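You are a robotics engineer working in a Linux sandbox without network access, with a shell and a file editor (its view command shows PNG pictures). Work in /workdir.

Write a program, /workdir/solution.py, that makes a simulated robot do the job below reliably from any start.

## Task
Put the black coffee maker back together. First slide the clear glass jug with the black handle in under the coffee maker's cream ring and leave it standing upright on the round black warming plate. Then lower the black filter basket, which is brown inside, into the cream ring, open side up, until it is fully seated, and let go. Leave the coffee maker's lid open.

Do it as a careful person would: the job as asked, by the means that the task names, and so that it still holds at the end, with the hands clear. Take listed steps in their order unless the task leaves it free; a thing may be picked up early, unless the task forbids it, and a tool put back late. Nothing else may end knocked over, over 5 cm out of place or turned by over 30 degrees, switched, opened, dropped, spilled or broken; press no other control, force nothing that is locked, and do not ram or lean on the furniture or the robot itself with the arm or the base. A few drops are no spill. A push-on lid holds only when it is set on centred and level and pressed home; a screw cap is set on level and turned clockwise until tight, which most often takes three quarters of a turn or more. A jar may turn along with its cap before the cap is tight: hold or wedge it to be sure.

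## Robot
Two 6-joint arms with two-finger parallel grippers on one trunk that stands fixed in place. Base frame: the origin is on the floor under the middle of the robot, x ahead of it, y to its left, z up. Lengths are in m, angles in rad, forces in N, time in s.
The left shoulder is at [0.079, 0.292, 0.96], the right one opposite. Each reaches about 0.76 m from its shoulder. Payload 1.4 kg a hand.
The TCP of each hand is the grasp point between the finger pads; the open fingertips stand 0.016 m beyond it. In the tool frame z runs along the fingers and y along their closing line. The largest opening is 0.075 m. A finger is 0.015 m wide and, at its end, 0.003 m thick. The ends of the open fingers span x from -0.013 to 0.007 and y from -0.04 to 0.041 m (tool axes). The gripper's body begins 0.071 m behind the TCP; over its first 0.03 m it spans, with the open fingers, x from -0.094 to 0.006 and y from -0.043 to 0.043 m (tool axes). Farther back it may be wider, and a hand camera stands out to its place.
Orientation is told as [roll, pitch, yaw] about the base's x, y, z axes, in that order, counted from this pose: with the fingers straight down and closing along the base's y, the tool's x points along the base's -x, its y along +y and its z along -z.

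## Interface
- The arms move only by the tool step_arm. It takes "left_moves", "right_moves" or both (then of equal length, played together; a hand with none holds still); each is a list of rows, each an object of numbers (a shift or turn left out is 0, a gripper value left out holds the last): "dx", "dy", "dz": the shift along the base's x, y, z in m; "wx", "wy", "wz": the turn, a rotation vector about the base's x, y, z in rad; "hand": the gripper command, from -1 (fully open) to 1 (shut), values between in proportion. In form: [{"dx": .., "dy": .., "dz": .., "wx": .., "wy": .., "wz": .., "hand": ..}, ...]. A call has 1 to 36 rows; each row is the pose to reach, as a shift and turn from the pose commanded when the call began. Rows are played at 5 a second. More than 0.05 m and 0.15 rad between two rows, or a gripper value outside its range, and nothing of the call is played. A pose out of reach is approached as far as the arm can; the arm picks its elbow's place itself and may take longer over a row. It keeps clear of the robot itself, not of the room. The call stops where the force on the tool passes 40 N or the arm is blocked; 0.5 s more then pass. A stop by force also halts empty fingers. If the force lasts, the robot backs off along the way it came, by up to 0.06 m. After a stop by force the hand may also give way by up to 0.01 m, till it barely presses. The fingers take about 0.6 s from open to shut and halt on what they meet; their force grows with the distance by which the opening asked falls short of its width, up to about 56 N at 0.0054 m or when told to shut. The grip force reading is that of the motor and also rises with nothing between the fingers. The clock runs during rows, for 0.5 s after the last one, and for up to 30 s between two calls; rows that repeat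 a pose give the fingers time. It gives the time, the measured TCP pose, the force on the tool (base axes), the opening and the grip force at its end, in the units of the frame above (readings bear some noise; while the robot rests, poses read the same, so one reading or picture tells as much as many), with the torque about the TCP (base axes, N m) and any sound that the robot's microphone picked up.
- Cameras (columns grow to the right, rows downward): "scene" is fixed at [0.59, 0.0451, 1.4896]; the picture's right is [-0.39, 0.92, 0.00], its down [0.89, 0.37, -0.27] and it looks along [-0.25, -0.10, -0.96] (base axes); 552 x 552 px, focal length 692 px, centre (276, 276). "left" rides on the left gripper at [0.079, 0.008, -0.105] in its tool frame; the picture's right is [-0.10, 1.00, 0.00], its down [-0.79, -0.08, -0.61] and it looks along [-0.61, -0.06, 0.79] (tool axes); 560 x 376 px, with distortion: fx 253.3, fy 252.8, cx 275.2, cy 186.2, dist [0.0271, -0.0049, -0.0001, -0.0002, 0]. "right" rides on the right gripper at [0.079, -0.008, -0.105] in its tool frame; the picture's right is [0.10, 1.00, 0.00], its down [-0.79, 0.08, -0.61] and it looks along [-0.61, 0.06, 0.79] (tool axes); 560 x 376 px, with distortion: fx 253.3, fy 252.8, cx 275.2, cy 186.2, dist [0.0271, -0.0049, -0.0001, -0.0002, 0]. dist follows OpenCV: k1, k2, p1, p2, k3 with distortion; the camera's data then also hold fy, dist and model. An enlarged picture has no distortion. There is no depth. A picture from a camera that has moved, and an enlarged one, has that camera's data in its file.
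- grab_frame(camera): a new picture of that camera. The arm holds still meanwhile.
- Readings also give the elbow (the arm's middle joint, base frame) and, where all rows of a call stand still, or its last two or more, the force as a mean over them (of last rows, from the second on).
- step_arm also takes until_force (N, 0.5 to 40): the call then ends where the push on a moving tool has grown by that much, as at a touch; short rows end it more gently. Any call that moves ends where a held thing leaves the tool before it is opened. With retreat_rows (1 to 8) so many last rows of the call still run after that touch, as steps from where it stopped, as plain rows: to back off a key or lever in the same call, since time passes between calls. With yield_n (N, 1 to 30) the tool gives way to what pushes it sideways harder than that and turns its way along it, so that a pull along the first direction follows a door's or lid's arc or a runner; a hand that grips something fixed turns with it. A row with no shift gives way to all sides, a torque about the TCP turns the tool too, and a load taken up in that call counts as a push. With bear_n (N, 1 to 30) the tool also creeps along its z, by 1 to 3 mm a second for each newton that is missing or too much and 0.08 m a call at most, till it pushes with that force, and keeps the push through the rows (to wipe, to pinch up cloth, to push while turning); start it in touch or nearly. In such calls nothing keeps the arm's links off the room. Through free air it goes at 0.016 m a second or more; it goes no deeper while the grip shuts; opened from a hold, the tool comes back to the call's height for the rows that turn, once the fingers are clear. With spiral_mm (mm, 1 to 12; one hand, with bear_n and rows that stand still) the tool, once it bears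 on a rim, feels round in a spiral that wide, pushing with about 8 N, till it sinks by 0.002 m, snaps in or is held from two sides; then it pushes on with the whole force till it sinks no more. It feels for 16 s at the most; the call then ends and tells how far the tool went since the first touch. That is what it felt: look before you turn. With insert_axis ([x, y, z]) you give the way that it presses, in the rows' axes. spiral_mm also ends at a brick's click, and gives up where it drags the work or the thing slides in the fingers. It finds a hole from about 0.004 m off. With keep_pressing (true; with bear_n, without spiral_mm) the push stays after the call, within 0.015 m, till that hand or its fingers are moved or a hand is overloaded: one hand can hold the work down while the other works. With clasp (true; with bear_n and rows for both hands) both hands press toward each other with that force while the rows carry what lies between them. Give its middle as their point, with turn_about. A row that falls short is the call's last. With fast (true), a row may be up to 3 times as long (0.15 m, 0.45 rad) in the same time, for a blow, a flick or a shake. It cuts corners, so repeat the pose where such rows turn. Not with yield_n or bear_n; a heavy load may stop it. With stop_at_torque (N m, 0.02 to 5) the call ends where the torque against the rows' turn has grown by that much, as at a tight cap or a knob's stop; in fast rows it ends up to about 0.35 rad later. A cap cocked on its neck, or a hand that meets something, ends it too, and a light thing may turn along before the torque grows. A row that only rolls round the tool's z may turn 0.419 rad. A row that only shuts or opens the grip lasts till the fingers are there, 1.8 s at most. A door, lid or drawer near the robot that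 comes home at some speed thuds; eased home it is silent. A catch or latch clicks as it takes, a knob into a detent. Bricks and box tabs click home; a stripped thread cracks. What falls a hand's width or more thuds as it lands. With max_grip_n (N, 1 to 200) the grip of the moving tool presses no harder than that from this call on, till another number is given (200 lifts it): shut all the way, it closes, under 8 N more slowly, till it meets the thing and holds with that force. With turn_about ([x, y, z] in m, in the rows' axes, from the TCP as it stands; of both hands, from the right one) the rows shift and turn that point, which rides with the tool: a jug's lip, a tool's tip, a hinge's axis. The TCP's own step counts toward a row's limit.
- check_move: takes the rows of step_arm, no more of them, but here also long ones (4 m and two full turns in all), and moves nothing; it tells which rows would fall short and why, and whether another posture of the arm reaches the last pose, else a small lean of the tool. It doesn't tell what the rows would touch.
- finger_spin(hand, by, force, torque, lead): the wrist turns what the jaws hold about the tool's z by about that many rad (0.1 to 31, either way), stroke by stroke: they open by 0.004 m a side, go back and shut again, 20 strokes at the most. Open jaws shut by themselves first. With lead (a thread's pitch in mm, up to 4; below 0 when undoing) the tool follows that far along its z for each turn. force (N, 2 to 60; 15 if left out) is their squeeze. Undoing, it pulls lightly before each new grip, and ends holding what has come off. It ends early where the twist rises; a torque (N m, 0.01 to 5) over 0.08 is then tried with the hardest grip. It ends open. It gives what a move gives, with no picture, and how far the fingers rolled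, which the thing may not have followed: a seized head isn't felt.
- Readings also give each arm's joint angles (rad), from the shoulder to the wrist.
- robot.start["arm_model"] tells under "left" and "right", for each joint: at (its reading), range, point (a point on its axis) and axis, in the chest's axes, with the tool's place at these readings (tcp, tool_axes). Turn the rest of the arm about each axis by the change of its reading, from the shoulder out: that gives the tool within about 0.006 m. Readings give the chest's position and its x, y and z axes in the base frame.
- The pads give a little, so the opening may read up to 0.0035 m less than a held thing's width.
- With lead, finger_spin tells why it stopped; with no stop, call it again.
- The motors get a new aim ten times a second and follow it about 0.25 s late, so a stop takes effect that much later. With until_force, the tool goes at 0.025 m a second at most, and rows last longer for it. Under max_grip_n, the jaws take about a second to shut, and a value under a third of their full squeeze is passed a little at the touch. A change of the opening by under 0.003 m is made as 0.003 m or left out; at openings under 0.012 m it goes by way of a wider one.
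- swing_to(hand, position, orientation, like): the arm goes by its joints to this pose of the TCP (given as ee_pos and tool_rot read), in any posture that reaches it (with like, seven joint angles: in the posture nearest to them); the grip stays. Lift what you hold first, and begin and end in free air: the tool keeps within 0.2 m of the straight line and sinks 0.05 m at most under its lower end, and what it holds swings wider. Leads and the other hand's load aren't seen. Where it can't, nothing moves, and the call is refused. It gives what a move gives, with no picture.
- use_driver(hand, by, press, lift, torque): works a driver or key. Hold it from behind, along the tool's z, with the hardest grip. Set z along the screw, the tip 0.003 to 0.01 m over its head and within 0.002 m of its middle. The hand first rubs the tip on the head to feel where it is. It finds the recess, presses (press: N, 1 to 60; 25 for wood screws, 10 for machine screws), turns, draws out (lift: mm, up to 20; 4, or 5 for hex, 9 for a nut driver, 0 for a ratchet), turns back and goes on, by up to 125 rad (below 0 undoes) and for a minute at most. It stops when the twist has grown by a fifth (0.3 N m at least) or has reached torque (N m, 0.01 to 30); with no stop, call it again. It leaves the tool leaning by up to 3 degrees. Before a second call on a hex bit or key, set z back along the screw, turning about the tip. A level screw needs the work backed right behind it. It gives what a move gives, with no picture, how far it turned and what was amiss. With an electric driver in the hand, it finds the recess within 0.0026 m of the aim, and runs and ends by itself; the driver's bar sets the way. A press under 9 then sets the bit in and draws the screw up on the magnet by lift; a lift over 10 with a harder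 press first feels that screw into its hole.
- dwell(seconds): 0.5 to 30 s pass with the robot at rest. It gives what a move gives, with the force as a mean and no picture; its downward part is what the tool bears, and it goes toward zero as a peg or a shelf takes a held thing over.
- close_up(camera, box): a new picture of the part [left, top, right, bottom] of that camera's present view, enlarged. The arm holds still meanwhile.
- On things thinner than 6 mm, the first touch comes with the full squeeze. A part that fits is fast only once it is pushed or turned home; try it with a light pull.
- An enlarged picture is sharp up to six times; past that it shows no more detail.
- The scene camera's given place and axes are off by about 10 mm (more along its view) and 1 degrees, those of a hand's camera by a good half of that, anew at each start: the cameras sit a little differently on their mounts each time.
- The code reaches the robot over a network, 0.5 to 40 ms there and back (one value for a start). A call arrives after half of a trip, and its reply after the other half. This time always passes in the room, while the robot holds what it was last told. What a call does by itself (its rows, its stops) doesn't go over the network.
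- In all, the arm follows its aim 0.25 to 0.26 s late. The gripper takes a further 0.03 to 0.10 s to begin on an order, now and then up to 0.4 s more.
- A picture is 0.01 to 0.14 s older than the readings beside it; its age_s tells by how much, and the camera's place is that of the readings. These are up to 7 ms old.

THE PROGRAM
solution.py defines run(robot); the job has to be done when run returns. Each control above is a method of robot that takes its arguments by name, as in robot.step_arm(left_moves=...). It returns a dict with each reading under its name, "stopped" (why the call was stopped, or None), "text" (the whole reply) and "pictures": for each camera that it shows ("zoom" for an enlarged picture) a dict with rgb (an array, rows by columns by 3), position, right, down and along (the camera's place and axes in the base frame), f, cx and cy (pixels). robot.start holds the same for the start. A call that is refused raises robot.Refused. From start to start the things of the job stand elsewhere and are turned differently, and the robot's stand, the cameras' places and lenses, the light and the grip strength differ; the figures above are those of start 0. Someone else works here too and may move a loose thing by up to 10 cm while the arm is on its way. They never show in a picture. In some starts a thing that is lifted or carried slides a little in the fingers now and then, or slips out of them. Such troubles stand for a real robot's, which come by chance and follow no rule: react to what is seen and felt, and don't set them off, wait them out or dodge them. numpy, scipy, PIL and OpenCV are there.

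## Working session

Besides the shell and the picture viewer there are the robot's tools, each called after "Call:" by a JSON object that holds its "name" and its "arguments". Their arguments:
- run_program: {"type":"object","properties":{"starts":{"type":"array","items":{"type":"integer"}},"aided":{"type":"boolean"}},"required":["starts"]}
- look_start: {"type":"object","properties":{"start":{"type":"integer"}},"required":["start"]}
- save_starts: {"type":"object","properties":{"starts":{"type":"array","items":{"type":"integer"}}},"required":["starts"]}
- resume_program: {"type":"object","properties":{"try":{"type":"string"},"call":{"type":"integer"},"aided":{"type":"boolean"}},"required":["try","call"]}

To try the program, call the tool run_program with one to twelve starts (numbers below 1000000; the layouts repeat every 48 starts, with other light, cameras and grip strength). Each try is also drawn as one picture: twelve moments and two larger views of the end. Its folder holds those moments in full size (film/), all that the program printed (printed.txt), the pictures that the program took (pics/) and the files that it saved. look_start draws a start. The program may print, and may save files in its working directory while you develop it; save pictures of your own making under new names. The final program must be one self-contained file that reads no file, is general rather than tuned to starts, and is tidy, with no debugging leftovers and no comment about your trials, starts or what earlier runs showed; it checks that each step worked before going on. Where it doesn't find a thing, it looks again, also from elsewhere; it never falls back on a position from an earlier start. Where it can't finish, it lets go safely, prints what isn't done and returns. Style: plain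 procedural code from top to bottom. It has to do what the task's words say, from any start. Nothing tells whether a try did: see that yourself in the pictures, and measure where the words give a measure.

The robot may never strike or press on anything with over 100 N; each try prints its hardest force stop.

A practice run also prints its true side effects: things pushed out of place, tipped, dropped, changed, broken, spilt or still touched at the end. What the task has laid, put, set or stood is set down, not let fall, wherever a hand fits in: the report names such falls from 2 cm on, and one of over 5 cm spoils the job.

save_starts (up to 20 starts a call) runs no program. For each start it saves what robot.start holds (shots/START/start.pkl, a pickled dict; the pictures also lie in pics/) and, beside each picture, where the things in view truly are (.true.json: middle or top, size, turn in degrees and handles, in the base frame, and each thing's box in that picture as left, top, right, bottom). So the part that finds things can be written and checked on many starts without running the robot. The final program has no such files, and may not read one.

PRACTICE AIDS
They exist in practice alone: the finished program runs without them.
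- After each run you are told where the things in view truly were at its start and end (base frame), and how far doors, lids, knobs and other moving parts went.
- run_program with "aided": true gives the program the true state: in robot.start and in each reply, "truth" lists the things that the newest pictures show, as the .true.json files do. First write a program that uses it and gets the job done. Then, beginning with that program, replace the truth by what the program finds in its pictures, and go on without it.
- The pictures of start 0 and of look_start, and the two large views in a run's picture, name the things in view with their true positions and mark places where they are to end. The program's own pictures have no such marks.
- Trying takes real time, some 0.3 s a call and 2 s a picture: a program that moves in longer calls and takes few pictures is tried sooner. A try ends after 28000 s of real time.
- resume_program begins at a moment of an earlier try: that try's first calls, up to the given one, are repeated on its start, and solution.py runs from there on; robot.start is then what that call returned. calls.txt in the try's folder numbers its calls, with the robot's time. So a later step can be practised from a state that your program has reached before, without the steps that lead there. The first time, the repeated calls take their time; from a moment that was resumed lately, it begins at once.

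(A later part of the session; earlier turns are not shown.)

```bash
cd /workdir && cat src/p3_see.py
```

```text
# ---------------------------------------------------------------- what is known, and how well
# The state holds six numbers for each of these names. Those of a hand are the errors of its joint
# readings and "slope" how they grow with the angles. All others are a shift and a turn: of the tool,
# lasting ("bias") or passing ("play"), of the camera on its mount, and of each thing.

NAMES = [hand + part for hand in HANDS for part in ("", " slope", " bias", " play", " camera")] + [*FIXED, *LOOSE]
SLOT = {name: slice(6 * i, 6 * i + 6) for i, name in enumerate(NAMES)}
SIZE = 6 * len(NAMES)
PLAY = np.repeat([0.0014, 0.25 * DEG], 3)
PADS = frame(-0.016 * X)        # the middle of the pads' contact, in the tool frame
SLIDE = np.array([0.002, 0.0005, 0.002, 0.8 * DEG, 2 * DEG, 0.8 * DEG])     # how a thing may shift and turn there


def new_state(robot):
    start = robot.start
    s = SimpleNamespace(robot=robot, read=dict(start), random=np.random.default_rng(0),
                        x=np.zeros(SIZE), cov=1e-10 * np.eye(SIZE), base={}, parent={},
                        turn_seen=dict.fromkeys(ROUND, 0), arm={}, friction={}, weight={}, trail={},
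                        grasp_number=None, caution=0.0, making_room=False, asides=0,
                        tried={(name, hand): np.zeros(len(GRASPS[name][0])) for name in LOOSE for hand in HANDS})
    for hand in HANDS:
        arm = s.arm[hand] = arm_model(start, hand)
        told = start["pictures"][hand]
        axes = Rotation.from_matrix(np.array([told["right"], told["down"], told["along"]]).T).as_matrix()
        assume(s, hand + " camera", inv(arm.tool) @ frame(told["position"], axes),
               (0.004, 0.003, 0.007, 0.7 * DEG, 0.7 * DEG, 0.7 * DEG), hand)
        errors = np.zeros((6, SIZE))        # in the start posture the joints' errors turn the tool but hardly shift it
        errors[:, SLOT[hand]] = np.diag([0.01, 0.01, 0.012, 0.044, 0.028, 0.04])
        errors[:, SLOT[hand + " bias"]][:, :3] = (arm.tool - tool_pose(arm, arm.at + errors[:, SLOT[hand]]))[:, :3, 3]
        s.cov += errors.T @ errors
        loosen(s, hand + " slope", np.full(6, 0.008))
        loosen(s, hand + " bias", np.repeat([0.0045, 0.009], 3))
        loosen(s, hand + " play", PLAY)
        s.friction[hand], s.weight[hand], s.trail[hand] = np.zeros(6), 0.0, []
    return s


def assume(s, name, T, spread, parent=None):
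    """Begin anew with a thing at pose T, given in the frame of the hand that it rides on, if any."""
    k = SLOT[name]
    s.base[name], s.parent[name], s.x[k] = T, parent, 0
    s.cov[k, :] = s.cov[:, k] = 0
    loosen(s, name, spread)


def loosen(s, name, spread):
    """Add doubt: six standard deviations, or rows of six that vary independently of each other."""
    rows = np.diag(spread) if np.ndim(spread) == 1 else spread
    s.cov[SLOT[name], SLOT[name]] += rows.T @ rows


def slacken(s, name, times):
    """Add doubt about how a held thing sits between the pads."""
    pads = grip(s, name) @ PADS
    axes = pads[:3, :3].T
    loosen(s, name, times * SLIDE[:, None] * np.block([[axes, 0 * axes], [np.cross(pads[:3, 3], axes), axes]]))


def readings(s, hand):
    return np.array(s.read[hand + "_joint angles"])[JOINTS]


def opening(s, hand):
    return s.read[hand + "_grip_width"]


def tool_error(hand, x):
    return x[..., SLOT[hand + " bias"]] + x[..., SLOT[hand + " play"]]


def pose(s, name, x=None):
    """Where a hand's tool frame or a thing truly is, in the base frame."""
    x = s.x if x is None else x
    if name in HANDS:
        arm, q = s.arm[name], readings(s, name)
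        q = q + x[..., SLOT[name]] + x[..., SLOT[name + " slope"]] * (q - arm.at)
        return nudged(tool_pose(arm, q), tool_error(name, x))
    T = s.base[name] @ nudged(np.eye(4), x[..., SLOT[name]])
    return pose(s, s.parent[name], x) @ T if s.parent[name] else T


def things(s):
    return [name for name in FIXED + LOOSE if name in s.base]


def held(s, hand):
    return next((name for name in LOOSE if s.parent.get(name) == hand), None)


def grip(s, name):
    """The pose of the tool that holds a thing, in that thing's frame."""
    return inv(pose(s, name)) @ pose(s, s.parent[name])


# ---------------------------------------------------------------- fitting shapes to a picture's edges

def prepare(hand, picture):
    f = np.array([picture["f"], picture.get("fy", picture["f"])])
    centre = np.array([picture["cx"], picture["cy"]]) - 0.5
    lens = np.array([[f[0], 0, centre[0]], [0, f[1], centre[1]], [0, 0, 1]])
    rgb = cv2.undistort(picture["rgb"], lens, np.array(picture.get("dist", [0] * 5), float))
    level = np.log(cv2.GaussianBlur(rgb.astype("f"), (0, 0), 0.7) + 60)
    slope = np.stack(np.gradient(cv2.GaussianBlur(level.mean(2), (0, 0), 0.9))[::-1], -1)
    slope /= np.linalg.norm(slope, axis=-1, keepdims=True) + 0.015
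    slope[[0, -1]] = slope[:, [0, -1]] = 0
    return SimpleNamespace(hand=hand, f=f, centre=centre, level=level, slope=slope, size=np.array(rgb.shape[1::-1]))


def project(view, points):
    return points[..., :2] / np.maximum(points[..., 2:], 0.01) * view.f + view.centre


def from_camera(s, view, name, x=None):
    return inv(pose(s, view.hand + " camera", x)) @ pose(s, name, x)


def mesh_of(s, name):
    return finger_mesh(opening(s, name)) if name in HANDS else MESH[name]


def scenery(s, view):
    """All that may hide something from this camera, as pairs of a mesh and its pose in the camera's frame."""
    parts = [(mesh_of(s, name), from_camera(s, view, name)) for name in things(s) + list(HANDS)]
    parts += [(PALM, from_camera(s, view, hand)) for hand in HANDS]
    other = OTHER[view.hand]
    arm = s.arm[other]
    moved = links(arm, joints_for(arm, pose(s, other)))
    spine = [put(moved[i], p[None])[0] for i, p in ((1, arm.point[2]), (2, arm.point[3]), (5, arm.wrist))]
    spine.append(put(pose(s, other), np.array([[-0.044, 0, -0.09]]))[0])
    eye = inv(pose(s, view.hand + " camera"))
    return parts + [(rod(spine[i:i + 2], 0.045, 6), eye) for i in range(3)]


def front_faces(parts):
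    quads, faces = [], []
    for mesh, T in parts:
        quad, normal = put(T, mesh["quad"]), mesh["face"][:, :3] @ T[:3, :3].T
        seen = ((normal * quad[:, 0]).sum(1) < 0) & (quad[:, :, 2].max(1) > 0.01)
        quads.append(quad[seen])
        faces.append(np.c_[normal, mesh["face"][:, 3]][seen])
    quads = np.concatenate(quads)
    return quads, np.concatenate(faces), np.cross(quads, np.roll(quads, -1, 1)).transpose(1, 2, 0).astype("f")


def cast(faces, rays):
    """Depth and shade of the nearest face along each ray."""
    quads, face, sides = faces
    ray, hit = np.nonzero(np.all([rays.astype("f") @ side <= 1e-9 for side in sides], 0))
    along = (face[hit, :3] * quads[hit, 0]).sum(1) / ((face[hit, :3] * rays[ray]).sum(1) - 1e-12)
    order = np.argsort(-along)[:(along > 0).sum()]
    depth, shade = np.full(len(rays), 9.0), np.full(len(rays), ROOM)
    depth[ray[order]], shade[ray[order]] = along[order], face[hit[order], 3]
    return depth, shade


def outline(view, mesh, T, faces, border=10):
    """Visible edge points, their normals in the picture and whether these are known to point to the brighter side."""
    to_eye = inv(T)[:3, 3] - mesh["point"]
    one, two = mesh["one"], mesh["two"]
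    sees_one, sees_two = (one[:, :3] * to_eye).sum(1) > 0, (two[:, :3] * to_eye).sum(1) > 0
    crease = (one[:, 3] == CREAM) & ((one[:, :3] * two[:, :3]).sum(1) < 0.5)
    spot = put(T, mesh["point"])
    uv = project(view, spot)
    edge = (sees_one != sees_two) | (sees_one & (crease | (one[:, 3] != two[:, 3])))
    edge &= (spot[:, 2] > 0.02) & (uv > border).all(1) & (uv < view.size - 1 - border).all(1)
    spot, depth = spot[edge], spot[edge, 2:]
    normal = unit(np.cross(spot, mesh["tangent"][edge] @ T[:3, :3].T) * (1, 1, 0))
    (near, before), (far, after) = (cast(faces, (spot + gap * normal) / depth) for gap in (-0.0004, 0.0004))
    shows = (before != after) | (before == CREAM) | ((before == GLASS) & (abs(near - far) > 0.01))
    shows &= abs(np.minimum(near, far) - depth[:, 0]) < 0.008
    signed = (np.minimum(before, after) < GLASS) & (np.maximum(before, after) > GLASS)
    return mesh["point"][edge][shows], (normal[:, :2] * np.where(after > before, 1, -1)[:, None])[shows], signed[shows]


def agreement(view, uv, normal, signed):
    """How well the picture's slopes agree with sets of edge points, 1 at best."""
    at = np.rint(uv).astype(int).clip(0, view.size - 1)
    slope = view.slope[at[..., 1], at[..., 0]]
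    across = slope[..., 0] * normal[:, 0] + slope[..., 1] * normal[:, 1]
    along = slope[..., 0] * normal[:, 1] - slope[..., 1] * normal[:, 0]
    return (np.where(signed, across, across ** 2) - along ** 2).mean(-1)


def nearest_edges(view, uv, normal, signed, reach):
    """For each point, the way along its normal to the likeliest edge (in pixels) and that edge's strength."""
    steps = np.arange(-reach - 1, reach + 1.1, 0.5)
    line = (uv[:, None] + steps[:, None] * normal[:, None]).astype("f")
    level = cv2.remap(view.level, line[..., 0], line[..., 1], cv2.INTER_LINEAR, borderMode=cv2.BORDER_REPLICATE)
    rise = level[:, 2:] - level[:, :-2]
    rise = np.where(signed[:, None], rise.mean(2), np.sqrt((rise ** 2).mean(2)))
    middle, steps = rise[:, 1:-1], steps[2:-2]
    peak = (middle >= rise[:, 2:]) & (middle > rise[:, :-2]) & (middle > 0.012)
    merit = peak * np.sqrt(middle.clip(0, 0.2)) * np.exp(-(steps / reach) ** 2)
    i, j = np.arange(len(uv)), merit.argmax(1)
    before, top, after = rise[i, j], rise[i, j + 1], rise[i, j + 2]
    offset = steps[j] + 0.5 * np.clip(0.5 * (before - after) / np.minimum(before - 2 * top + after, -1e-9), -0.5, 0.5)
    return offset, np.where(merit[i, j] > 0, np.clip(top / 0.05, 0, 1), 0)


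def expected_edges(s, view, names):
    faces = front_faces(scenery(s, view))
    points, normal, signed = zip(*[outline(view, mesh_of(s, n), from_camera(s, view, n), faces) for n in names])
    return list(zip(names, points)), np.concatenate(normal), np.concatenate(signed)


def linearise(s, view, points, root):
    """Pixels and depths of the edge points, and how the pixels move along each column of root."""
    x = s.x + np.r_[np.zeros((1, SIZE)), 0.01 * root.T]
    spot = np.concatenate([put(from_camera(s, view, name, x), p) for name, p in points], 1)
    uv = project(view, spot)
    return uv[0], spot[0, :, 2], (uv[1:] - uv[0]) / 0.01


def coarse_guess(s, view, points, normal, signed, root):
    """Try random states within the present doubt and narrow down on the best."""
    uv, _, moves = linearise(s, view, points, root)
    few = slice(None, None, 1 + len(uv) // 200)
    uv, moves = uv[few], moves[:, few].reshape(SIZE, -1)
    ways, pixels, _ = np.linalg.svd(moves / np.sqrt(len(uv)), full_matrices=False)
    ways, pixels = ways[:, :8], pixels[:8]
    best = np.zeros((1, 8))
    blur = 1.3 * pixels[0]
    while blur > 0.8:
        count = int(np.clip(30 * blur ** 2, 500, 6000))
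        tries = best[s.random.integers(len(best), size=count)]
        tries = np.r_[best, tries + s.random.normal(size=(count, 8)) * np.minimum(1.3, blur / (pixels + 1e-9))]
        seen = uv.astype("f") + (tries.astype("f") @ (ways.T @ moves).astype("f")).reshape(len(tries), -1, 2)
        merit = 100 * agreement(view, seen, normal[few].astype("f"), signed[few]) - 0.5 * (tries ** 2).sum(1)
        best = tries[np.argsort(-merit)[:1 + int(2 * blur)]]
        blur /= 2.2
    return ways @ best[0]


def fit(s, view, names, least=0.5, fewest=30):
    """Fit these things to the picture, and keep the result if at least that share of their edges is found.
    Returns the share, the surplus of found edge points over missed ones, and the same for the parts
    that show a thing's turn; or None if the things are hardly in view."""
    before, root = s.x, np.linalg.cholesky(s.cov + 1e-12 * np.eye(SIZE))
    points, normal, signed = expected_edges(s, view, names)
    if len(normal) < fewest:
        return None
    z = coarse_guess(s, view, points, normal, signed, root)
    s.x = before + root @ z
    points, normal, signed = expected_edges(s, view, names)
    if len(normal) < fewest:
        s.x = before
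        return None
    for reach in (5, 4, 3, 2, 2):
        uv, depth, moves = linearise(s, view, points, root)
        gain = (moves * normal).sum(2).T
        offset, strength = nearest_edges(view, uv, normal, signed, reach)
        noise = 8 * (0.5 ** 2 + (0.0004 * view.f[0] / depth) ** 2)
        wanted = offset + gain @ z
        for _ in range(3):
            weight = strength / noise / (1 + ((wanted - gain @ z) / (reach / 2.5)) ** 2) ** 2
            certainty = gain.T @ (gain * weight[:, None]) + np.eye(SIZE)
            z = np.linalg.solve(certainty, gain.T @ (weight * wanted))
        s.x = before + root @ z
    found = strength * (abs(offset) < 1 + 0.0003 * view.f[0] / depth)
    jutting = np.concatenate([np.hypot(p[:, 0], p[:, 1]) > ROUND.get(name, 1) for name, p in points])
    if found.mean() >= least:
        s.cov = root @ np.linalg.solve(certainty, root.T)
    else:
        s.x = before
    return SimpleNamespace(share=found.mean(), surplus=(2 * found - 1).sum(), turn=(2 * found[jutting] - 1).sum())


# ---------------------------------------------------------------- finding the things

def scan(s, view, name, poses, radius, heights=(0,), taken=()):
    """The best places for a shape among level shifts of the given poses, best first and well apart.
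    taken lists pairs of a pose and the distance that the shape must keep from it."""
    eye = inv(pose(s, view.hand + " camera"))
    step = max(0.0025, 0.012 * np.linalg.norm(put(eye, poses[:1, :3, 3])))
    across = step * np.arange(-(radius // step), radius // step + 1)
    shifts = np.stack(grid(across, across, heights), 1)
    shifts = shifts[np.hypot(shifts[:, 0], shifts[:, 1]) <= radius]
    for T, distance in taken:
        shifts = shifts[gap(frame(shifts) @ poses[0], T) > distance]
    near = radius < 0.05
    in_front = [part for part in scenery(s, view) if near and part[0] is not MESH[name]]
    merits = np.zeros((len(poses), len(shifts)))
    for T, merit in zip(eye @ poses, merits):
        faces = front_faces([(MESH[name], T), *in_front])
        points, normal, signed = outline(view, MESH[name], T, faces, 10 if near else -500)
        few = slice(None, None, 1 if near else 1 + len(points) // 130)
        for k in range(0, len(shifts) if len(points) >= 20 else 0, 4000):
            spot = put(T, points[few]).astype("f") + (shifts[k:k + 4000] @ eye[:3, :3].T).astype("f")[:, None]
            merit[k:k + 4000] = len(points) * agreement(view, project(view, spot), normal[few], signed[few])
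    best = []
    while len(best) < 3 and merits.max(initial=0) > 0:
        i, j = np.unravel_index(merits.argmax(), merits.shape)
        best.append(frame(shifts[j]) @ poses[i])
        alike = np.linalg.norm(poses[:, :3, :3] - poses[i, :3, :3], axis=(1, 2)) < (0.7 if near else 3)
        merits[np.ix_(alike, np.linalg.norm((shifts - shifts[j])[:, :2], axis=1) < 0.03)] = 0
    return best


def turned_guesses(s, view, name, T):
    """The likeliest turns of a thing round its own axis."""
    return scan(s, view, name, T @ upright(0 * Z, np.arange(0, 360, 10) * DEG), 0.008)


def resting(shift, yaw, T=np.eye(4)):
    """The doubt about a thing that rests on a known level. One that lies on its side may also roll and rock."""
    lean = np.sin(tilt_of(T))
    rows = np.diag([shift, shift, 0.0005 + 0.001 * lean, *[(0.1 + 2 * lean) * DEG] * 2, yaw])
    return np.r_[rows @ np.kron(np.eye(2), T[:3, :3]), [(0, 0, 0, 0, 0, yaw * lean)]]


def belief(s):
    return s.x.copy(), s.cov.copy(), dict(s.base), dict(s.parent)


def adopt(s, kept):
    s.x, s.cov, s.base, s.parent = (part.copy() for part in kept)


def choose(s, view, name, guesses, shift, angle, needed, parent=None):
    """Fit a thing anew from each guess at its pose and keep the best fit, if its surplus is more than needed."""
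    before = kept = belief(s)
    best = None
    for T in guesses:
        adopt(s, before)
        if parent:
            assume(s, name, inv(pose(s, parent)) @ T, np.repeat([shift, angle], 3), parent)
            slacken(s, name, 2.5)
        else:
            assume(s, name, T, resting(shift, angle, T))
        result = fit(s, view, [name])
        if DEBUG > 1: print('   choose', name, T[:3,3].round(3), round(yaw_of(T)/DEG), show(result), needed)
        if result and result.share > 0.62 and result.surplus > needed:
            best, needed, kept = result, result.surplus, belief(s)
    adopt(s, kept)
    return best


def gap(a, b):
    """Level distance between two poses."""
    return np.linalg.norm(a[..., :2, 3] - b[..., :2, 3], axis=-1)


def find_fixed(s, view):
    """Look for whichever of the machine and the tables is not known yet."""
    eye = pose(s, view.hand + " camera")
    sight = eye[:3, :3] @ (0, -0.3, 1)
    for name in FIXED:
        machine = [pose(s, n) for n in ("ring", "machine") if n in s.base]
        if name in s.base or bool(machine) == (name == "ring"):
            continue
        if name == "machine":
            del s.base["ring"]
            if not choose(s, view, name, turned_guesses(s, view, name, machine[0]), 0.01, 5 * DEG, 100):
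                assume(s, "ring", machine[0], resting(0.01, 0))
            continue
        middle = eye[:3, 3] + sight * (HEIGHT[name] - eye[2, 3]) / min(sight[2], -0.3)
        if name == "stand":
            middle[:2] = machine[0][:2, 3]
        guesses = scan(s, view, name, frame(middle)[None], 0.12 if name == "stand" else 0.55,
                       np.linspace(-0.04, 0.04, 5) / (2 if machine else 1),
                       [(machine[0], 0.2)] if name == "table" else [])
        choose(s, view, name, [frame((*T[:2, 3], HEIGHT[name])) for T in guesses], 0.03, 0, 60)


def check_turn(s, view, name, result):
    """Try other turns of a thing whose jutting parts are not seen where they were thought to be.
    Another turn has to show better than the present one has done so far."""
    before = belief(s)
    s.turn_seen[name] = max(0, s.turn_seen[name] + min(0, result.turn))
    guesses = turned_guesses(s, view, name, pose(s, name))
    other = choose(s, view, name, guesses, 0.004, 5 * DEG, result.surplus + 6)
    if other and other.turn > s.turn_seen[name]:
        return other
    adopt(s, before)
    return result


def swung(grasp, angle):
    """What becomes of a tool's pose in a thing's frame when the thing swings between the pads."""
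    return grasp @ PADS @ frame(R=turn(Y, angle)) @ inv(PADS)


def follow_held(s, view, name):
    """See how a thing sits in the fingers; if it is not where it was, try how it may have slid or swung."""
    slacken(s, name, 1)
    result = fit(s, view, [name], 0.62)
    if result and result.share < 0.7:
        hand = s.parent[name]
        swing, spin = grid(np.arange(-70, 71, 5) * DEG, np.arange(-8, 9, 8) * DEG)
        grasps = swung(GRASPS[name][0][s.grasp_number], swing)
        grasps[:, :3, :3] = turn(Z, spin) @ grasps[:, :3, :3]
        guesses = scan(s, view, name, pose(s, hand) @ inv(grasps), 0.007, np.arange(-0.028, 0.008, 0.0035))
        return choose(s, view, name, [pose(s, name), *guesses], 0.0015, 1.2 * DEG,
                      max(30, result.surplus + 20), hand) or result
    return result


def search(s, view, name, result):
    """Look for a loose thing all over the table, for a better fit than this result. The basket may have tipped over."""
    places = [pose(s, name)] if result else []
    middle, others = pose(s, "table")[:3, 3], [pose(s, n) for n in obstacles(s, name) if n in LOOSE]
    for poses, apart in POSTURES[name]:
        places += [T for T in scan(s, view, name, frame(middle) @ poses, 0.16, taken=[(T, apart) for T in others])
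                   if result is None or result.share < 0.6 or gap(T, pose(s, name)) > 0.012]
        found = choose(s, view, name, places, 0.005, 10 * DEG, max(40, result.surplus + 25 if result else 0))
        if found:
            result, s.turn_seen[name] = found, 0
        if result and result.share > 0.65:
            break
        places = []
    return result


def follow_loose(s, view, name):
    """Find a loose thing where it was, or else wherever it is on the table now."""
    result = None
    if name in s.base:
        before = belief(s)
        housed = "machine" in s.base and in_machine(s, name)
        loosen(s, name, resting(0.001, DEG) if housed else resting(0.004, 3 * DEG, s.base[name]))
        result = fit(s, view, [name], 0.6, 75)
        if result is None:
            adopt(s, before)
            return None
    if "table" in s.base and (result is None or result.share < 0.68):
        result = search(s, view, name, result)
    if result and result.share > 0.6 and result.turn < 8:
        result = check_turn(s, view, name, result)
    if result and result.share > 0.6:
        s.turn_seen[name] = max(s.turn_seen[name], result.turn)
    return result


def follow_fixed(s, view):
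    """Refine the arm's errors and the places of the machine and the tables."""
    known = [name for name in things(s) if name in FIXED]
    loosen(s, view.hand, np.full(6, 0.08 * DEG))
    if "machine" in known:
        loosen(s, "machine", resting(0.0002, 0.5 * DEG))
    result = fit(s, view, known, 0.58) if known else None
    if result and result.share < 0.58:
        before = belief(s)
        loosen(s, view.hand, np.full(6, 1.2 * DEG))
        result = fit(s, view, known, 0.62)
        if not result or result.share < 0.62:
            adopt(s, before)
    if result and result.share > 0.58 and result.turn < 0:
        machine = fit(s, view, ["machine"], 2)
        if machine and machine.turn < 0:
            check_turn(s, view, "machine", machine)
    if result:
        s.turn_seen["machine"] = max(s.turn_seen["machine"], result.turn)
    return result


def digest(s, hand, picture):
    """Bring what is known up to date with a picture. Returns the share of each loose thing's edges that
    was found in it (None: out of view)."""
    view = prepare(hand, picture)
    if DEBUG: record(s, hand, picture)
    fit(s, view, [hand], 0.6)
    fixed = follow_fixed(s, view)
    if not {"machine", "table", "stand"} <= set(s.base):
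        find_fixed(s, view)
    shares = {}
    for name in LOOSE:
        result = (follow_held if s.parent.get(name) else follow_loose)(s, view, name)
        shares[name] = result and result.share
        if DEBUG: s.shown[name] = result
    if DEBUG: report(s, view, fixed)
    return shares
```

```bash
cd /workdir && cat src/p1_frames.py src/p2_shapes.py; cat dev/debug.py; ls runs | tail -30
```

```text
"""Put the coffee maker back together: the jug onto the warming plate, then the basket into the ring.

Shape models of the things are fitted to the edges in the hand cameras' pictures. One Kalman filter
keeps the things' poses together with the errors of the joint readings and the cameras' mounts.
Grasps and ways are chosen for reach and clearance, and each step is checked in a new picture.
"""
from types import SimpleNamespace

import cv2
import numpy as np
from scipy.spatial.distance import cdist
from scipy.spatial.transform import Rotation

HANDS = ("left", "right")
OTHER = {"left": "right", "right": "left"}
X, Y, Z = np.eye(3)
DEG = np.pi / 180


# ---------------------------------------------------------------- frames (all take stacks as well)

def unit(v):
    return v / (np.linalg.norm(v, axis=-1, keepdims=True) + 1e-12)


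def turn(axis, angle=1.0):
    """Rotation matrix for the rotation vector axis * angle."""
    v = np.asarray(axis, float) * np.asarray(angle, float)[..., None]
    a = np.linalg.norm(v, axis=-1)[..., None, None]
    k = np.cross(np.eye(3), unit(v)[..., None, :])
    return np.eye(3) + np.sin(a) * k + (1 - np.cos(a)) * k @ k


def rotvec(R):
    return Rotation.from_matrix(R).as_rotvec()


def frame(p=(0, 0, 0), R=np.eye(3)):
    p = np.asarray(p, float)
    T = np.zeros(np.broadcast_shapes(p.shape[:-1], R.shape[:-2]) + (4, 4))
    T[..., :3, :3], T[..., :3, 3], T[..., 3, 3] = R, p, 1
    return T


def inv(T):
    R = T[..., :3, :3].swapaxes(-1, -2)
    return frame(-(R @ T[..., :3, 3:])[..., 0], R)


def put(T, points):
    return points @ T[..., :3, :3].swapaxes(-1, -2) + T[..., None, :3, 3]


def nudged(T, x):
    """A pose shifted and turned on the spot by six numbers in the base's axes."""
    return frame(T[..., :3, 3] + x[..., :3], turn(x[..., 3:]) @ T[..., :3, :3])


def raised(T, height):
    return frame(np.multiply.outer(height, Z)) @ T


def upright(p, yaw):
    return frame(p, turn(Z, yaw))


def yaw_of(T):
    return np.arctan2(T[..., 1, 0], T[..., 0, 0])


def tilt_of(T):
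    return np.arccos(np.clip(T[..., 2, 2], -1, 1))


def heading(yaw):
    return np.stack([np.cos(yaw), np.sin(yaw), 0 * yaw], -1)


def wrap(angle):
    return (angle + np.pi) % (2 * np.pi) - np.pi


def pointing(yaw, pitch):
    """Tool axes for fingers that point towards yaw and down by pitch, closing level."""
    return turn(Z, yaw) @ turn(Y, np.asarray(pitch) + np.pi / 2)


def grid(*axes):
    return [a.ravel() for a in np.meshgrid(*axes, indexing="ij")]


# ---------------------------------------------------------------- arm kinematics

JOINTS = [0, 1, 3, 4, 5, 6]


def arm_model(start, hand):
    told = start["arm_model"][hand]
    chest = frame(start["chest position"], np.array(start["chest axes"]).T)
    point = put(chest, np.array(told["point"])[JOINTS])
    axis = unit(np.array(told["axis"])[JOINTS] @ chest[:3, :3].T)
    tool = chest @ frame(told["tcp"], Rotation.from_matrix(np.array(told["tool_axes"]).T).as_matrix())
    across = np.cross(axis[5], np.cross(axis[4], axis[5]))
    wrist = point[4] + axis[4] * ((point[5] - point[4]) @ across) / (axis[4] @ across)
    return SimpleNamespace(at=np.array(told["at"])[JOINTS], range=np.array(told["range"])[JOINTS],
                           point=point, axis=axis, tool=tool, wrist=wrist)


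def links(arm, q):
    """How each link has moved from the model's posture, from the shoulder out."""
    moved = [np.eye(4)]
    for i in range(6):
        R = turn(arm.axis[i], q[..., i] - arm.at[i])
        moved.append(moved[-1] @ frame(arm.point[i] - R @ arm.point[i], R))
    return moved[1:]


def tool_pose(arm, q):
    return links(arm, q)[-1] @ arm.tool


def angle_about(axis, a, b):
    return np.arctan2(np.cross(a, b) @ axis, (a * b).sum(-1) - (a @ axis) * (b @ axis))


def joints_for(arm, T):
    """Joint angles for a tool pose, elbow up. Out of reach, the elbow comes out straight."""
    base, shoulder, elbow, cuff = arm.point[:4]
    swivel, bend, _, _, wag, roll = arm.axis
    motion = T @ inv(arm.tool)
    wrist = put(motion, arm.wrist[None])[..., 0, :]
    first = angle_about(swivel, arm.wrist - base, wrist - base)
    back = turn(swivel, -first)
    wrist = base + (back @ (wrist - base)[..., None])[..., 0]
    R = back @ motion[..., :3, :3]
    side = bend @ np.cross(wag, roll)
    fifth = (np.arcsin(np.clip((R @ roll) @ bend, -1, 1)) - np.arcsin(roll @ bend)) * np.sign(side)
    pitch = angle_about(bend, turn(wag, fifth) @ roll, R @ roll)
    sixth = angle_about(roll, wag, ((turn(bend, pitch) @ turn(wag, fifth)).swapaxes(-1, -2) @ R) @ wag)
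    span = wrist - turn(bend, pitch) @ (arm.wrist - cuff) - shoulder
    upper, fore = elbow - shoulder, cuff - elbow
    cosine = ((span ** 2).sum(-1) - upper @ upper - fore @ fore) / (2 * np.sqrt((upper @ upper) * (fore @ fore)))
    bent = angle_about(bend, upper, fore)
    third = np.arccos(np.clip(cosine, -1, 1)) * np.sign(bent) - bent
    second = angle_about(bend, upper + turn(bend, third) @ fore, span)
    q = arm.at + np.stack([first, second, third, pitch - second - third, fifth, sixth], -1)
    middle = arm.range.mean(1)
    return middle + wrap(q - middle)


# ---------------------------------------------------------------- shapes of the things
# Each thing has its own frame, z up. The machine's origin is the middle of the warming plate and
# its x points to the switch; the jug's x points to its handle and the basket's x to its tab.
# "table" is the one that jug and basket stand on, "stand" the lower one under the machine.
# "ring" stands in for the machine until it is known which way that faces.

HEIGHT = {"ring": 0.449, "machine": 0.449, "table": 0.48, "stand": 0.42, "jug": 0.48, "basket": 0.48}
ROUND = {"machine": 0.075, "jug": 0.062, "basket": 0.067}       # what lies beyond this radius shows the turn
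FIXED = ("ring", "table", "stand", "machine")
LOOSE = ("basket", "jug")
SEAT = {"jug": 0.0, "basket": 0.1545}       # height of the foot over the plate when in place
FOOT = {"jug": 0.052, "basket": 0.021}      # radius on which a thing stands
STANDING = upright(0 * Z, np.arange(0, 360, 30) * DEG)
LYING = np.concatenate([frame(z * Z, turn(Z, np.arange(0, 360, 10) * DEG) @ turn(Y, tilt * DEG) @ turn(Z, roll * DEG))
                        for z, tilt, roll in ((0.019, 54, 60), (0.015, 43, 0))])     # on its flange, or on its tab
POSTURES = {"jug": [(STANDING, 0.1)], "basket": [(STANDING, 0.1), (LYING, 0.07)]}     # with the least gap to the other
DARK, BROWN, GLASS, ROOM, TOP, CREAM = 0.0, 0.25, 0.35, 0.7, 0.75, 1.0


def loft(rings, shades, step=0.006):
    """Mesh through closed rings: its faces, and points along its edges with the two faces there."""
    rings = np.asarray(rings, float)
    ahead = np.roll(rings, -1, 1)
    quad = np.stack([rings[:-1], ahead[:-1], ahead[1:], rings[1:]], 2)
    normal = unit(np.cross(quad[:, :, 2] - quad[:, :, 0], quad[:, :, 3] - quad[:, :, 1]))
    face = np.concatenate([normal, np.broadcast_to(np.reshape(shades, (-1, 1, 1)), normal.shape[:2] + (1,))], 2)
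    edge = np.r_[np.concatenate([rings[1:-1], ahead[1:-1], face[:-1], face[1:]], 2).reshape(-1, 14),
                 np.concatenate([rings[:-1], rings[1:], face, np.roll(face, 1, 1)], 2).reshape(-1, 14)]
    count = np.ceil(np.round(np.linalg.norm(edge[:, 3:6] - edge[:, :3], axis=1) / step, 2)).astype(int)
    edge = np.repeat(edge, count, 0)
    part = np.concatenate([(np.arange(n) + 0.5) / n for n in count if n])[:, None]
    along = edge[:, 3:6] - edge[:, :3]
    return dict(quad=quad.reshape(-1, 4, 3), face=face.reshape(-1, 4), point=edge[:, :3] + part * along,
                tangent=unit(along), one=edge[:, 6:10], two=edge[:, 10:])


def lathe(profile, n=48):
    """Round body from rows of (radius, height, shade of the band that follows)."""
    circle = heading(np.arange(n) * 2 * np.pi / n) * (1 + (np.pi / n) ** 2 / 4)
    return loft([r * circle + z * Z for r, z, _ in profile], [shade for _, _, shade in profile[:-1]])


def capped(rings, shade=DARK, step=0.006):
    rings = np.array(rings, float)
    return loft([0 * rings[0] + rings[0].mean(0), *rings, 0 * rings[-1] + rings[-1].mean(0)], shade, step)


def oblong(x0, x1, y0, y1, z, r=0.0):
    corners = np.array([[x1 - r, y1 - r, z], [x0 + r, y1 - r, z], [x0 + r, y0 + r, z], [x1 - r, y0 + r, z]])
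    arcs = (np.arange(4)[:, None] + np.linspace(0, 1, 4 if r else 1)) * np.pi / 2
    return (corners[:, None] + r * heading(arcs)).reshape(-1, 3)


def block(x0, x1, y, z0, z1, r=0.0, T=np.eye(4)):
    return capped([put(T, oblong(x0, x1, -y, y, z, r)) for z in (z0, z1)])


def rod(path, r, n=16):
    path = np.asarray(path, float)
    around = heading(np.arange(n) * 2 * np.pi / n)
    rings = []
    for p, d in zip(path, unit(np.gradient(path, axis=0))):
        side = unit(Y - d * d[1])
        rings.append(p + r * around @ np.array([side, np.cross(d, side), d]))
    return capped(rings)


def join(*parts):
    return {key: np.concatenate([part[key] for part in parts]) for key in parts[0]}


def table_mesh(r):
    return lathe([(0, -0.012, DARK), (r - 0.003, -0.012, DARK), (r, -0.009, DARK), (r, -0.003, DARK),
                  (r - 0.003, 0, DARK), (r - 0.0055, 0, TOP), (0, 0, TOP)], 72)


def make_meshes():
    ring = lathe([(0.0555, 0.16, CREAM), (0.0735, 0.16, CREAM), (0.0735, 0.2093, CREAM),
                  (0.0555, 0.2093, CREAM), (0.0555, 0.16, CREAM)])
    arc = heading(np.linspace(0, np.pi, 13))[:, :2] * 0.07 + (0, 0.152)
    hinge = frame((-0.152, 0, 0.261), turn(Y, -10 * DEG))
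    lid = [put(hinge, np.array([(x, y, z) for y, z in [(0.07, 0.002), *arc, (-0.07, 0.002)]]))
           for x in (-0.006, 0.002)]
    machine = join(ring, capped(lid),
                   lathe([(0, -0.029, DARK), (0.0734, -0.029, DARK), (0.0734, -0.002, DARK), (0, -0.002, DARK)]),
                   block(-0.15, 0, 0.0705, -0.029, -0.003, 0.012),
                   block(-0.15, -0.0724, 0.0705, -0.003, 0.074, 0.012),
                   block(-0.15, -0.0737, 0.072, 0.074, 0.2536, 0.029),
                   block(0, 0.025, 0.009, -0.004, 0.004, 0, frame((0.074, 0, 0.185), turn(Y, -25 * DEG))))
    basket = join(block(0.051, 0.0965, 0.0095, 0.072, 0.079),
                  lathe([(0, 0, DARK), (0.021, 0, DARK), (0.055, 0.0545, DARK), (0.0652, 0.0545, DARK),
                         (0.0652, 0.0606, DARK), (0.051, 0.0606, DARK), (0.051, 0.092, DARK),
                         (0.0495, 0.092, BROWN), (0.0495, 0.055, BROWN), (0.018, 0.004, BROWN), (0, 0.004, BROWN)]))
    bend = [(0.084 + 0.014 * np.sin(a), 0, 0.094 + 0.014 * np.cos(a)) for a in np.linspace(0, np.pi / 2, 5)]
    jug = join(rod([(0.056, 0, 0.107), (0.07, 0, 0.108), *bend, (0.098, 0, 0.084), (0.098, 0, 0.0305)], 0.007),
               lathe([(0, 0, GLASS), (0.05, 0, GLASS), (0.0567, 0.005, GLASS), (0.0587, 0.014, GLASS),
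                      (0.0587, 0.088, GLASS), (0.0578, 0.098, DARK), (0.0543, 0.113, GLASS), (0.0494, 0.135, GLASS),
                      (0.0474, 0.135, GLASS), (0.056, 0.085, GLASS), (0.056, 0.005, GLASS), (0, 0.005, GLASS)]))
    return dict(ring=ring, machine=machine, table=table_mesh(0.1651), stand=table_mesh(0.1701), basket=basket, jug=jug)


def finger_mesh(width):
    """Both fingers in the tool frame, from sections of (z, back x, front x, inner y, outer y)."""
    sections = [(-0.057, -0.094, 0.008, 0.002, 0.0225), (-0.047, -0.094, 0.007, 0.002, 0.0208),
                (-0.036, -0.058, 0.0067, 0.002, 0.0163), (-0.022, -0.041, 0.0065, 0.0017, 0.0108),
                (-0.011, -0.0305, 0.0063, 0.001, 0.0068), (0.003, -0.018, 0.0065, 0.0002, 0.004),
                (0.0142, -0.007, 0.0065, 0, 0.0025), (0.016, -0.005, 0.0045, 0, 0.0025)]
    return join(*[capped([oblong(x0, x1, *sorted(side * (width / 2 + np.array(ys))), z)
                          for z, x0, x1, *ys in sections], GLASS, 0.003) for side in (1, -1)])


MESH = make_meshes()
PALM = block(-0.094, 0.01, 0.062, -0.1, -0.056)

# For clearances, things are upright blocks (x from, x to, half width, z from, z to, corner radius) ...
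SOLIDS = {
    "ring": [(-0.08, 0.08, 0.08, 0, 0.3, 0.08)],
    "table": [(-0.166, 0.166, 0.166, -0.48, 0, 0.166)],
    "stand": [(-0.171, 0.171, 0.171, -0.42, 0, 0.171)],
    "machine": [(-0.074, 0.074, 0.074, 0.16, 0.21, 0.074), (-0.15, 0.074, 0.074, -0.03, 0, 0.07),
                (-0.152, -0.073, 0.072, -0.03, 0.255, 0.012), (-0.2, -0.148, 0.07, 0.25, 0.48, 0),
                (0.07, 0.105, 0.015, 0.17, 0.205, 0)],
    "jug": [(-0.06, 0.06, 0.06, 0, 0.136, 0.06), (0.05, 0.105, 0.007, 0.028, 0.115, 0.007)],
    "basket": [(-0.066, 0.066, 0.066, 0.04, 0.061, 0.066), (-0.052, 0.052, 0.052, 0, 0.092, 0.052),
               (0.05, 0.097, 0.01, 0.071, 0.08, 0)],
    "body": [(-0.126, 0.126, 0.41, 0.812, 0.85, 0), (-0.055, 0.055, 0.1, 0, 0.85, 0)]}


def ball_ring(r, z, size):
    return [(*(r * d[:2]), z, size) for d in heading(np.arange(10) * np.pi / 5)]


# ... and whatever moves is a set of balls (x, y, z, radius).
BALLS = {
    "jug": np.array(ball_ring(0.045, 0.015, 0.015) + ball_ring(0.037, 0.07, 0.024) + ball_ring(0.04, 0.123, 0.013)
                    + [(0.098, 0, 0.035, 0.008), (0.098, 0, 0.07, 0.008), (0.095, 0, 0.105, 0.01)]),
    "basket": np.array(ball_ring(0.057, 0.058, 0.01) + ball_ring(0.042, 0.083, 0.01)
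                       + [(0, 0, 0.028, 0.03), (0.087, 0, 0.076, 0.012)]),
    "palm": np.array([(x, y, -0.09, 0.023) for x in (-0.075, -0.013) for y in (-0.028, 0.028)]
                     + [(-0.044, 0, -0.125, 0.035), (0.087, 0, -0.115, 0.022), (0.04, 0, -0.11, 0.015)])}


def finger_balls(width):
    spots = [(0, 0.012, 0.005), (0, -0.005, 0.006), (-0.017, -0.003, 0.005), (-0.03, -0.018, 0.007),
             (-0.002, -0.03, 0.009), (-0.05, -0.037, 0.009), (-0.07, -0.049, 0.01), (-0.086, -0.055, 0.011),
             (-0.004, -0.055, 0.012)]
    return np.array([(x, side * (width / 2 + r), z, r) for x, z, r in spots for side in (1, -1)])


# ---- development hooks
import pickle, time, copy
DEBUG = 1
REC = []; MOVES = []; TRUTH = {}
LOG = open('log.txt', 'w')
def log(*a, **k): print(*a, file=LOG, flush=True)
def show(r): return '-' if r is None else f'{r.share:.2f}/{r.surplus:.0f}/{r.turn:.0f}'
class Spy:
    def __init__(me, robot): me.r = robot; me.start = robot.start; me.n = 0; me.note(robot.start)
    def note(me, out):
        for t in out.get('truth') or []: TRUTH[t['name']] = t
    def __getattr__(me, k):
        f = getattr(me.r, k)
        if k == 'Refused': return f
        def g(**kw):
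            out = f(**kw); me.n += 1; me.note(out)
            if out.get('stopped'): log('   STOPPED', out['stopped'])
            if out.get('sound') or 'sound' in out.get('text', ''): log('   SOUND', [l for l in out['text'].split('\n') if 'sound' in l])
            return out
        return g
def begin(s):
    s.robot = Spy(s.robot); s.shown = {}; s.t0 = time.time()
def record(s, hand, picture):
    p = dict(picture); p['rgb'] = cv2.imencode('.png', p['rgb'])[1]
    st = {k: copy.deepcopy(v) for k, v in vars(s).items() if k not in ('robot', 'read')}
    st['read'] = {k: v for k, v in s.read.items() if k not in ('pictures', 'text', 'truth')}
    REC.append(dict(hand=hand, picture=p, state=st, truth=dict(TRUTH)))
def errors(s, truth):
    out = ''
    if 'warming plate' in truth and 'machine' in s.base:
        P = np.array(truth['warming plate']['top']); M = pose(s, 'machine'); off = M[:3, 3] - P
        out += f' M{(off*1e3).round().astype(int)[:2]}{wrap(yaw_of(M)-155*DEG)/DEG:.0f}'
        for n, k, c in (('jug', 'coffee jug', (.0235, 0, .0675)), ('basket', 'filter basket', (.016, 0, .046))):
            if k in truth and n in s.base:
                t = truth[k]; T = pose(s, n); e = put(T, np.array([c]))[0] - t['centre']
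                out += f' {n[0].upper()}{"h" if s.parent[n] else ""}{(e*1e3).round().astype(int)}{wrap(yaw_of(T)-t["yaw"]*DEG)/DEG:.0f} t{tilt_of(T)/DEG:.0f}/{t["tilt"]}'
    return ' '.join(out.split())
def report(s, view, fixed):
    log(f'L{len(REC)-1} c{getattr(s.robot,"n",0)} {view.hand[0]} F{show(fixed)} b{show(s.shown["basket"])} j{show(s.shown["jug"])}', errors(s, TRUTH), flush=True)
def moved(s, hand, q, n):
    a = tool_pose(s.arm[hand], q); b = tool_pose(s.arm[hand], readings(s, hand))
    MOVES.append((hand, q, readings(s, hand), n, held(s, hand)))
    log(f'  m {hand[0]}{n}', ((b-a)[:3, 3]*1e3).round().astype(int), f'{apart(a,b)[1]/DEG:.1f}', 'F', np.round(s.read[hand+'_wrist_force']).astype(int), 'w', opening(s, hand), true_offset(s, hand))
def true_offset(s, hand):
    if 'warming plate' not in TRUTH: return ''
    P = np.array(TRUTH['warming plate']['top'])
    for n, k, c, z in (('jug', 'coffee jug', .0235, .0675), ('basket', 'filter basket', .016, .046 + .1545)):
        if k in TRUTH and np.linalg.norm(pose(s, hand)[:2, 3] - P[:2]) < .16:
            t = TRUTH[k]; e = np.array(t['centre']) - c * heading(np.array(t['yaw'] * DEG)) - P - z * Z
            if np.linalg.norm(e) < .04 and (held(s, hand) in (n, None)) and (n == 'basket' or pose(s, hand)[2, 3] < .6): return f"{n[0]}{(e*1e3).round().astype(int)} t{t['tilt']}"
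    return ''
def planned(s, name, cost, hand, number, spot):
    if number is None: return
    T = GRASPS[name][0][number]
    log(f'PLAN {name} {cost:.1f} {hand} #{number} az{np.degrees(np.arctan2(T[1,3],T[0,3])):.0f} p{np.degrees(np.arcsin(-T[2,2])):.0f}', 'home' if spot is None else f'{spot[:2,3].round(3)} {yaw_of(spot)/DEG:.0f}')
def no_route(s, hand, way, left, other, up):
    log('   NOROUTE', hand, 'load' if up is not None else 'empty', other is not None, 'from', way[0,:3,3].round(2), (left[0]*1e3).clip(None,99).astype(int), 'to', way[-1,:3,3].round(2), (left[-1]*1e3).clip(None,99).astype(int), 'min', (left.min(0)*1e3).clip(None,99).astype(int), left.argmin(0))
job = run
def run(robot):
    t = time.time(); c = time.process_time()
    try: job(robot)
    finally:
        pickle.dump((REC, MOVES), open('log.pkl', 'wb'))
        print(f'real {time.time()-t:.0f} cpu {time.process_time()-c:.0f}')
021_start71
021_start8
022_start20
022_start22
022_start24
022_start27
023_start22
024_start31
025_start48
025_start49
025_start50
025_start52
025_start53
025_start54
025_start55
025_start56
025_start57
025_start58
025_start59
025_start60
026_start19
026_start21
026_start22
026_start28
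026_start31
026_start5
026_start52
026_start57
026_start58
026_start71
```

```bash
cd /workdir && cat dev/check.py; python dev/check.py 026; grep -n -B12 -A6 "fell" runs/026_start22/log.txt | cut -c1-170 | head -80
```

```text
# outcome of each try of a run from its log: last truth against the plate
import sys,glob,pickle,numpy as np,re
for d in sorted(glob.glob(f'/workdir/runs/{sys.argv[1]}_start*'),key=lambda d:int(d.split('start')[-1])):
    REC,M=pickle.load(open(d+'/log.pkl','rb'));t=REC[-1]['truth'];P=np.array(t['warming plate']['top']);o=[]
    for k,c,z in (('coffee jug',.0235,.0675),('filter basket',.016,.2005)):
        y=np.radians(t[k]['yaw']);o.append(((np.array(t[k]['centre'])-c*np.array([np.cos(y),np.sin(y),0])-P-[0,0,z])*1e3).round().astype(int))
    print(d.split('start')[-1],*o)
5 [0 2 1] [ 5 -2  1]
19 [2 2 1] [5 0 1]
21 [1 0 1] [ 0 -2  1]
22 [1 2 1] [-4 -2  1]
28 [-1 -2  1] [-161 -274 -132]
31 [ 0 -2  1] [ 3 -1  1]
52 [ -34 -338   31] [-185 -291 -130]
57 [ 3 -1  1] [ 3 -3  1]
58 [ 1 -2  1] [ 4 -2  1]
71 [ 0 -1  1] [ 3 -1  1]
266-  m l3 [1 0 2] 0.3 F [-2 -1  2] w 0.0144 j[1 2 2] t0
267-  m l5 [0 0 0] 0.4 F [-2  0  5] w 0.0144 j[1 2 1] t0
268-  m l6 [-9  1 -7] 1.3 F [ 1  0 -3] w 0.0445 j[1 2 1] t0
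269-  m l3 [2 0 1] 0.4 F [-1  0 -5] w 0.0445 j[1 2 1] t0
270-L101 c274 l F0.77/315/50 b- j0.89/130/37 M[3 1]1 J[2 1 0]-0 t0/0 B[6 1 1]-0 t0/0
271-L102 c275 r F0.82/260/24 b- j0.84/140/26 M[3 1]1 J[3 1 0]0 t0/0 B[6 1 1]-0 t0/0
272-  m r12 [-2  2 -3] 0.3 F [ 1  1 -2] w 0.075 
273-L103 c277 r F0.84/359/25 b0.88/163/13 j0.84/104/27 M[3 1]1 J[3 1 0]-0 t0/0 B[5 0 1]-0 t0/0
274-  m l17 [ 3 -1  1] 1.0 F [ 1  0 -1] w 0.075 
275-L104 c279 l F0.79/430/42 b0.95/219/15 j0.83/120/31 M[3 1]0 J[3 0 0]0 t0/0 B[6 0 0]-1 t0/0
276-PLAN basket 1.2 right #48 az-60 p48 home
277-  m l24 [  6  75 -12] 7.5 F [-1  8 -2] w 0.075 
278:Setback: the left arm fell 0.077 m short
279-  m r6 [-5  0 -1] 0.9 F [ 2  1 -3] w 0.075 
280-L105 c282 r F0.87/363/42 b0.79/117/1 j0.81/68/0 M[3 1]0 J[3 0 0]0 t0/0 B[5 0 1]-1 t0/0
281-  m l20 [ 3 -4 -1] 0.6 F [-2  0  2] w 0.075 
282-L106 c284 l F0.79/411/44 b0.96/217/13 j0.81/111/33 M[3 1]0 J[3 0 0]0 t0/0 B[ 6 -1 0]-0 t0/0
283-PLAN basket 1.3 right #3 az60 p48 home
284-  m l24 [  7  69 -13] 6.6 F [-1  6  0] w 0.075 
285:Setback: the left arm fell 0.070 m short
286-  m r10 [ 1 -2  1] 0.4 F [-5 -3  1] w 0.075 
287-L107 c287 r F0.92/536/37 b0.86/144/16 j0.79/107/21 M[3 1]0 J[3 0 0]0 t0/0 B[6 0 0]-1 t0/0
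288-  m l20 [1 1 2] 0.4 F [-1  0  1] w 0.075 
289-L108 c289 l F0.79/429/40 b0.93/206/12 j0.83/121/33 M[3 1]0 J[3 1 0]1 t0/0 B[6 0 0]-0 t0/0
290-PLAN basket 1.4 right #42 az-90 p48 home
291-  m l12 [-1  1 -1] 0.3 F [3 0 0] w 0.075 
```

```bash
cd /workdir && grep -n -B8 -A4 "no clear" runs/026_start19/log.txt runs/026_start5/log.txt -h | cut -c1-190 | head -60
```

```text
94-  m r2 [-2  0 -3] 0.9 F [ 1  1 -2] w 0.0441 
95-  m r2 [-2 -1 -2] 0.5 F [ 1  0 -3] w 0.0441 
96-  m r2 [-2  0 -1] 0.5 F [ 2  1 -4] w 0.0441 
97-  m r2 [1 0 1] 0.3 F [-1  0 -1] w 0.0441 
98-  m r8 [7 3 9] 3.1 F [ 2  1 -6] w 0.0152 
99-L38 c97 l F0.86/157/44 b0.89/185/15 j0.75/152/11 M[-1 -3]-1 Jh[-7 6 8]-0 t9/1 B[-8 0 1]-1 t0/0
100-L39 c98 r F0.65/47/20 b- j0.67/55/8 M[-1 -3]-1 Jh[-3 5 13]-2 t6/1 B[-8 0 1]-1 t0/0
101-  m r5 [ 1 -4 -2] 1.2 F [ 1  1 -1] w 0.0152 
102:Setback: no clear way for the jug
103-L40 c100 r F0.63/40/5 b- j0.68/62/11 M[-1 -3]-1 Jh[-3 3 14]-2 t1/5 B[-8 0 1]-1 t0/0
104-  m l19 [-1 -1 -4] 0.7 F [ 3 -1 -2] w 0.0749 
105-L41 c102 l F0.85/437/25 b- j0.87/188/39 M[-1 -3]-1 Jh[-5 -4 -1]-2 t5/5 B[-8 0 1]-1 t0/0
106-L42 c103 r F0.64/43/3 b- j0.90/124/29 M[-1 -3]-1 Jh[-7 -2 0]-1 t5/5 B[-8 0 1]-1 t0/0
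--
137-L53 c133 r F0.65/105/66 b- j0.84/104/13 M[-1 -3]-1 J[-7 -2 0]-1 t0/0 B[-8 0 1]-1 t0/0
138-  m r2 [ 1 -1  0] 0.5 F [ 1 -1  2] w 0.0441 
139-  m r8 [ 0  1 -1] 0.1 F [-2 -1  4] w 0.0441 
140-L54 c136 r F0.58/30/6 b- j0.87/111/30 M[-1 -3]-1 J[-9 -1 0]-1 t0/0 B[-8 0 1]-1 t0/0
141-  m r8 [ 0  0 -4] 0.4 F [ 2  1 -8] w 0.0144 
142-L55 c139 l F0.90/173/48 b0.86/169/15 j0.84/191/7 M[-1 -3]-1 Jh[-5 -3 -1]-1 t1/0 B[-8 1 1]-1 t0/0
143-L56 c140 r F0.63/45/3 b- j0.83/116/27 M[-1 -3]-1 Jh[-7 -2 -1]-1 t1/0 B[-8 1 1]-1 t0/0
144-  m r2 [1 1 2] 0.6 F [ 2  0 -7] w 0.0144 
145:Setback: no clear way for the jug
146-L57 c142 r F0.61/41/6 b- j0.91/146/33 M[-1 -3]-1 Jh[-7 -1 -1]-1 t1/0 B[-8 1 1]-1 t0/0
147-  m l19 [-3  0 -3] 0.3 F [ 1 -1 -1] w 0.0749 
148-L58 c144 l F0.85/442/25 b- j0.84/157/25 M[ 0 -3]-1 Jh[-7 -2 0]-1 t0/0 B[-8 1 1]-1 t0/0
149-L59 c145 r F0.59/32/4 b- j0.93/141/33 M[ 0 -3]-1 Jh[-8 -1 -1]-0 t0/0 B[-8 1 1]-1 t0/0
--
49-L20 c47 r F0.96/86/0 b- j0.78/110/0 M[8 7]2 J[22 2 0]2 t0/0 B[15 0 0]2 t0/0
50-  m r2 [2 1 0] 0.4 F [ 2  1 -2] w 0.0439 
51-  m r2 [-1  0 -1] 0.2 F [-1 -2 -1] w 0.0439 
52-  m r8 [-3 -2 -2] 1.1 F [ 3  2 -8] w 0.0049 
53-L21 c52 l F0.76/106/18 b0.97/107/0 j0.66/73/0 M[8 7]2 Jh[20 -4 -1]-6 t7/7 B[16 0 0]2 t0/0
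54-L22 c53 r F0.94/83/0 b- j0.71/74/0 M[8 7]2 Jh[19 -3 -1]-6 t7/7 B[16 0 0]2 t0/0
55-  m r5 [-1  0  0] 0.6 F [ 2  1 -6] w 0.0049 
56-   NOROUTE right load True from [ 0.45 -0.16  0.62] [51 49 19 18 99] to [ 0.51 -0.1   0.63] [-14  99  99  99  99] min [-14  49  19  18  99] [28  0  0  0  4]
57:Setback: no clear way for the jug
58-L23 c55 r F0.97/90/0 b- j0.64/46/0 M[8 7]2 Jh[20 -4 -2]-7 t1/1 B[16 0 0]2 t0/0
59-  m l15 [ 0 -2  3] 0.7 F [-4  0  0] w 0.0747 
60-L24 c57 l F0.82/472/61 b0.82/77/0 j0.85/38/0 M[9 7]3 Jh[20 -4 -3]-7 t1/1 B[16 1 0]1 t0/0
61-PLAN jug 6.6 right #10 az60 p60 [ 0.55 -0.14] 105
```

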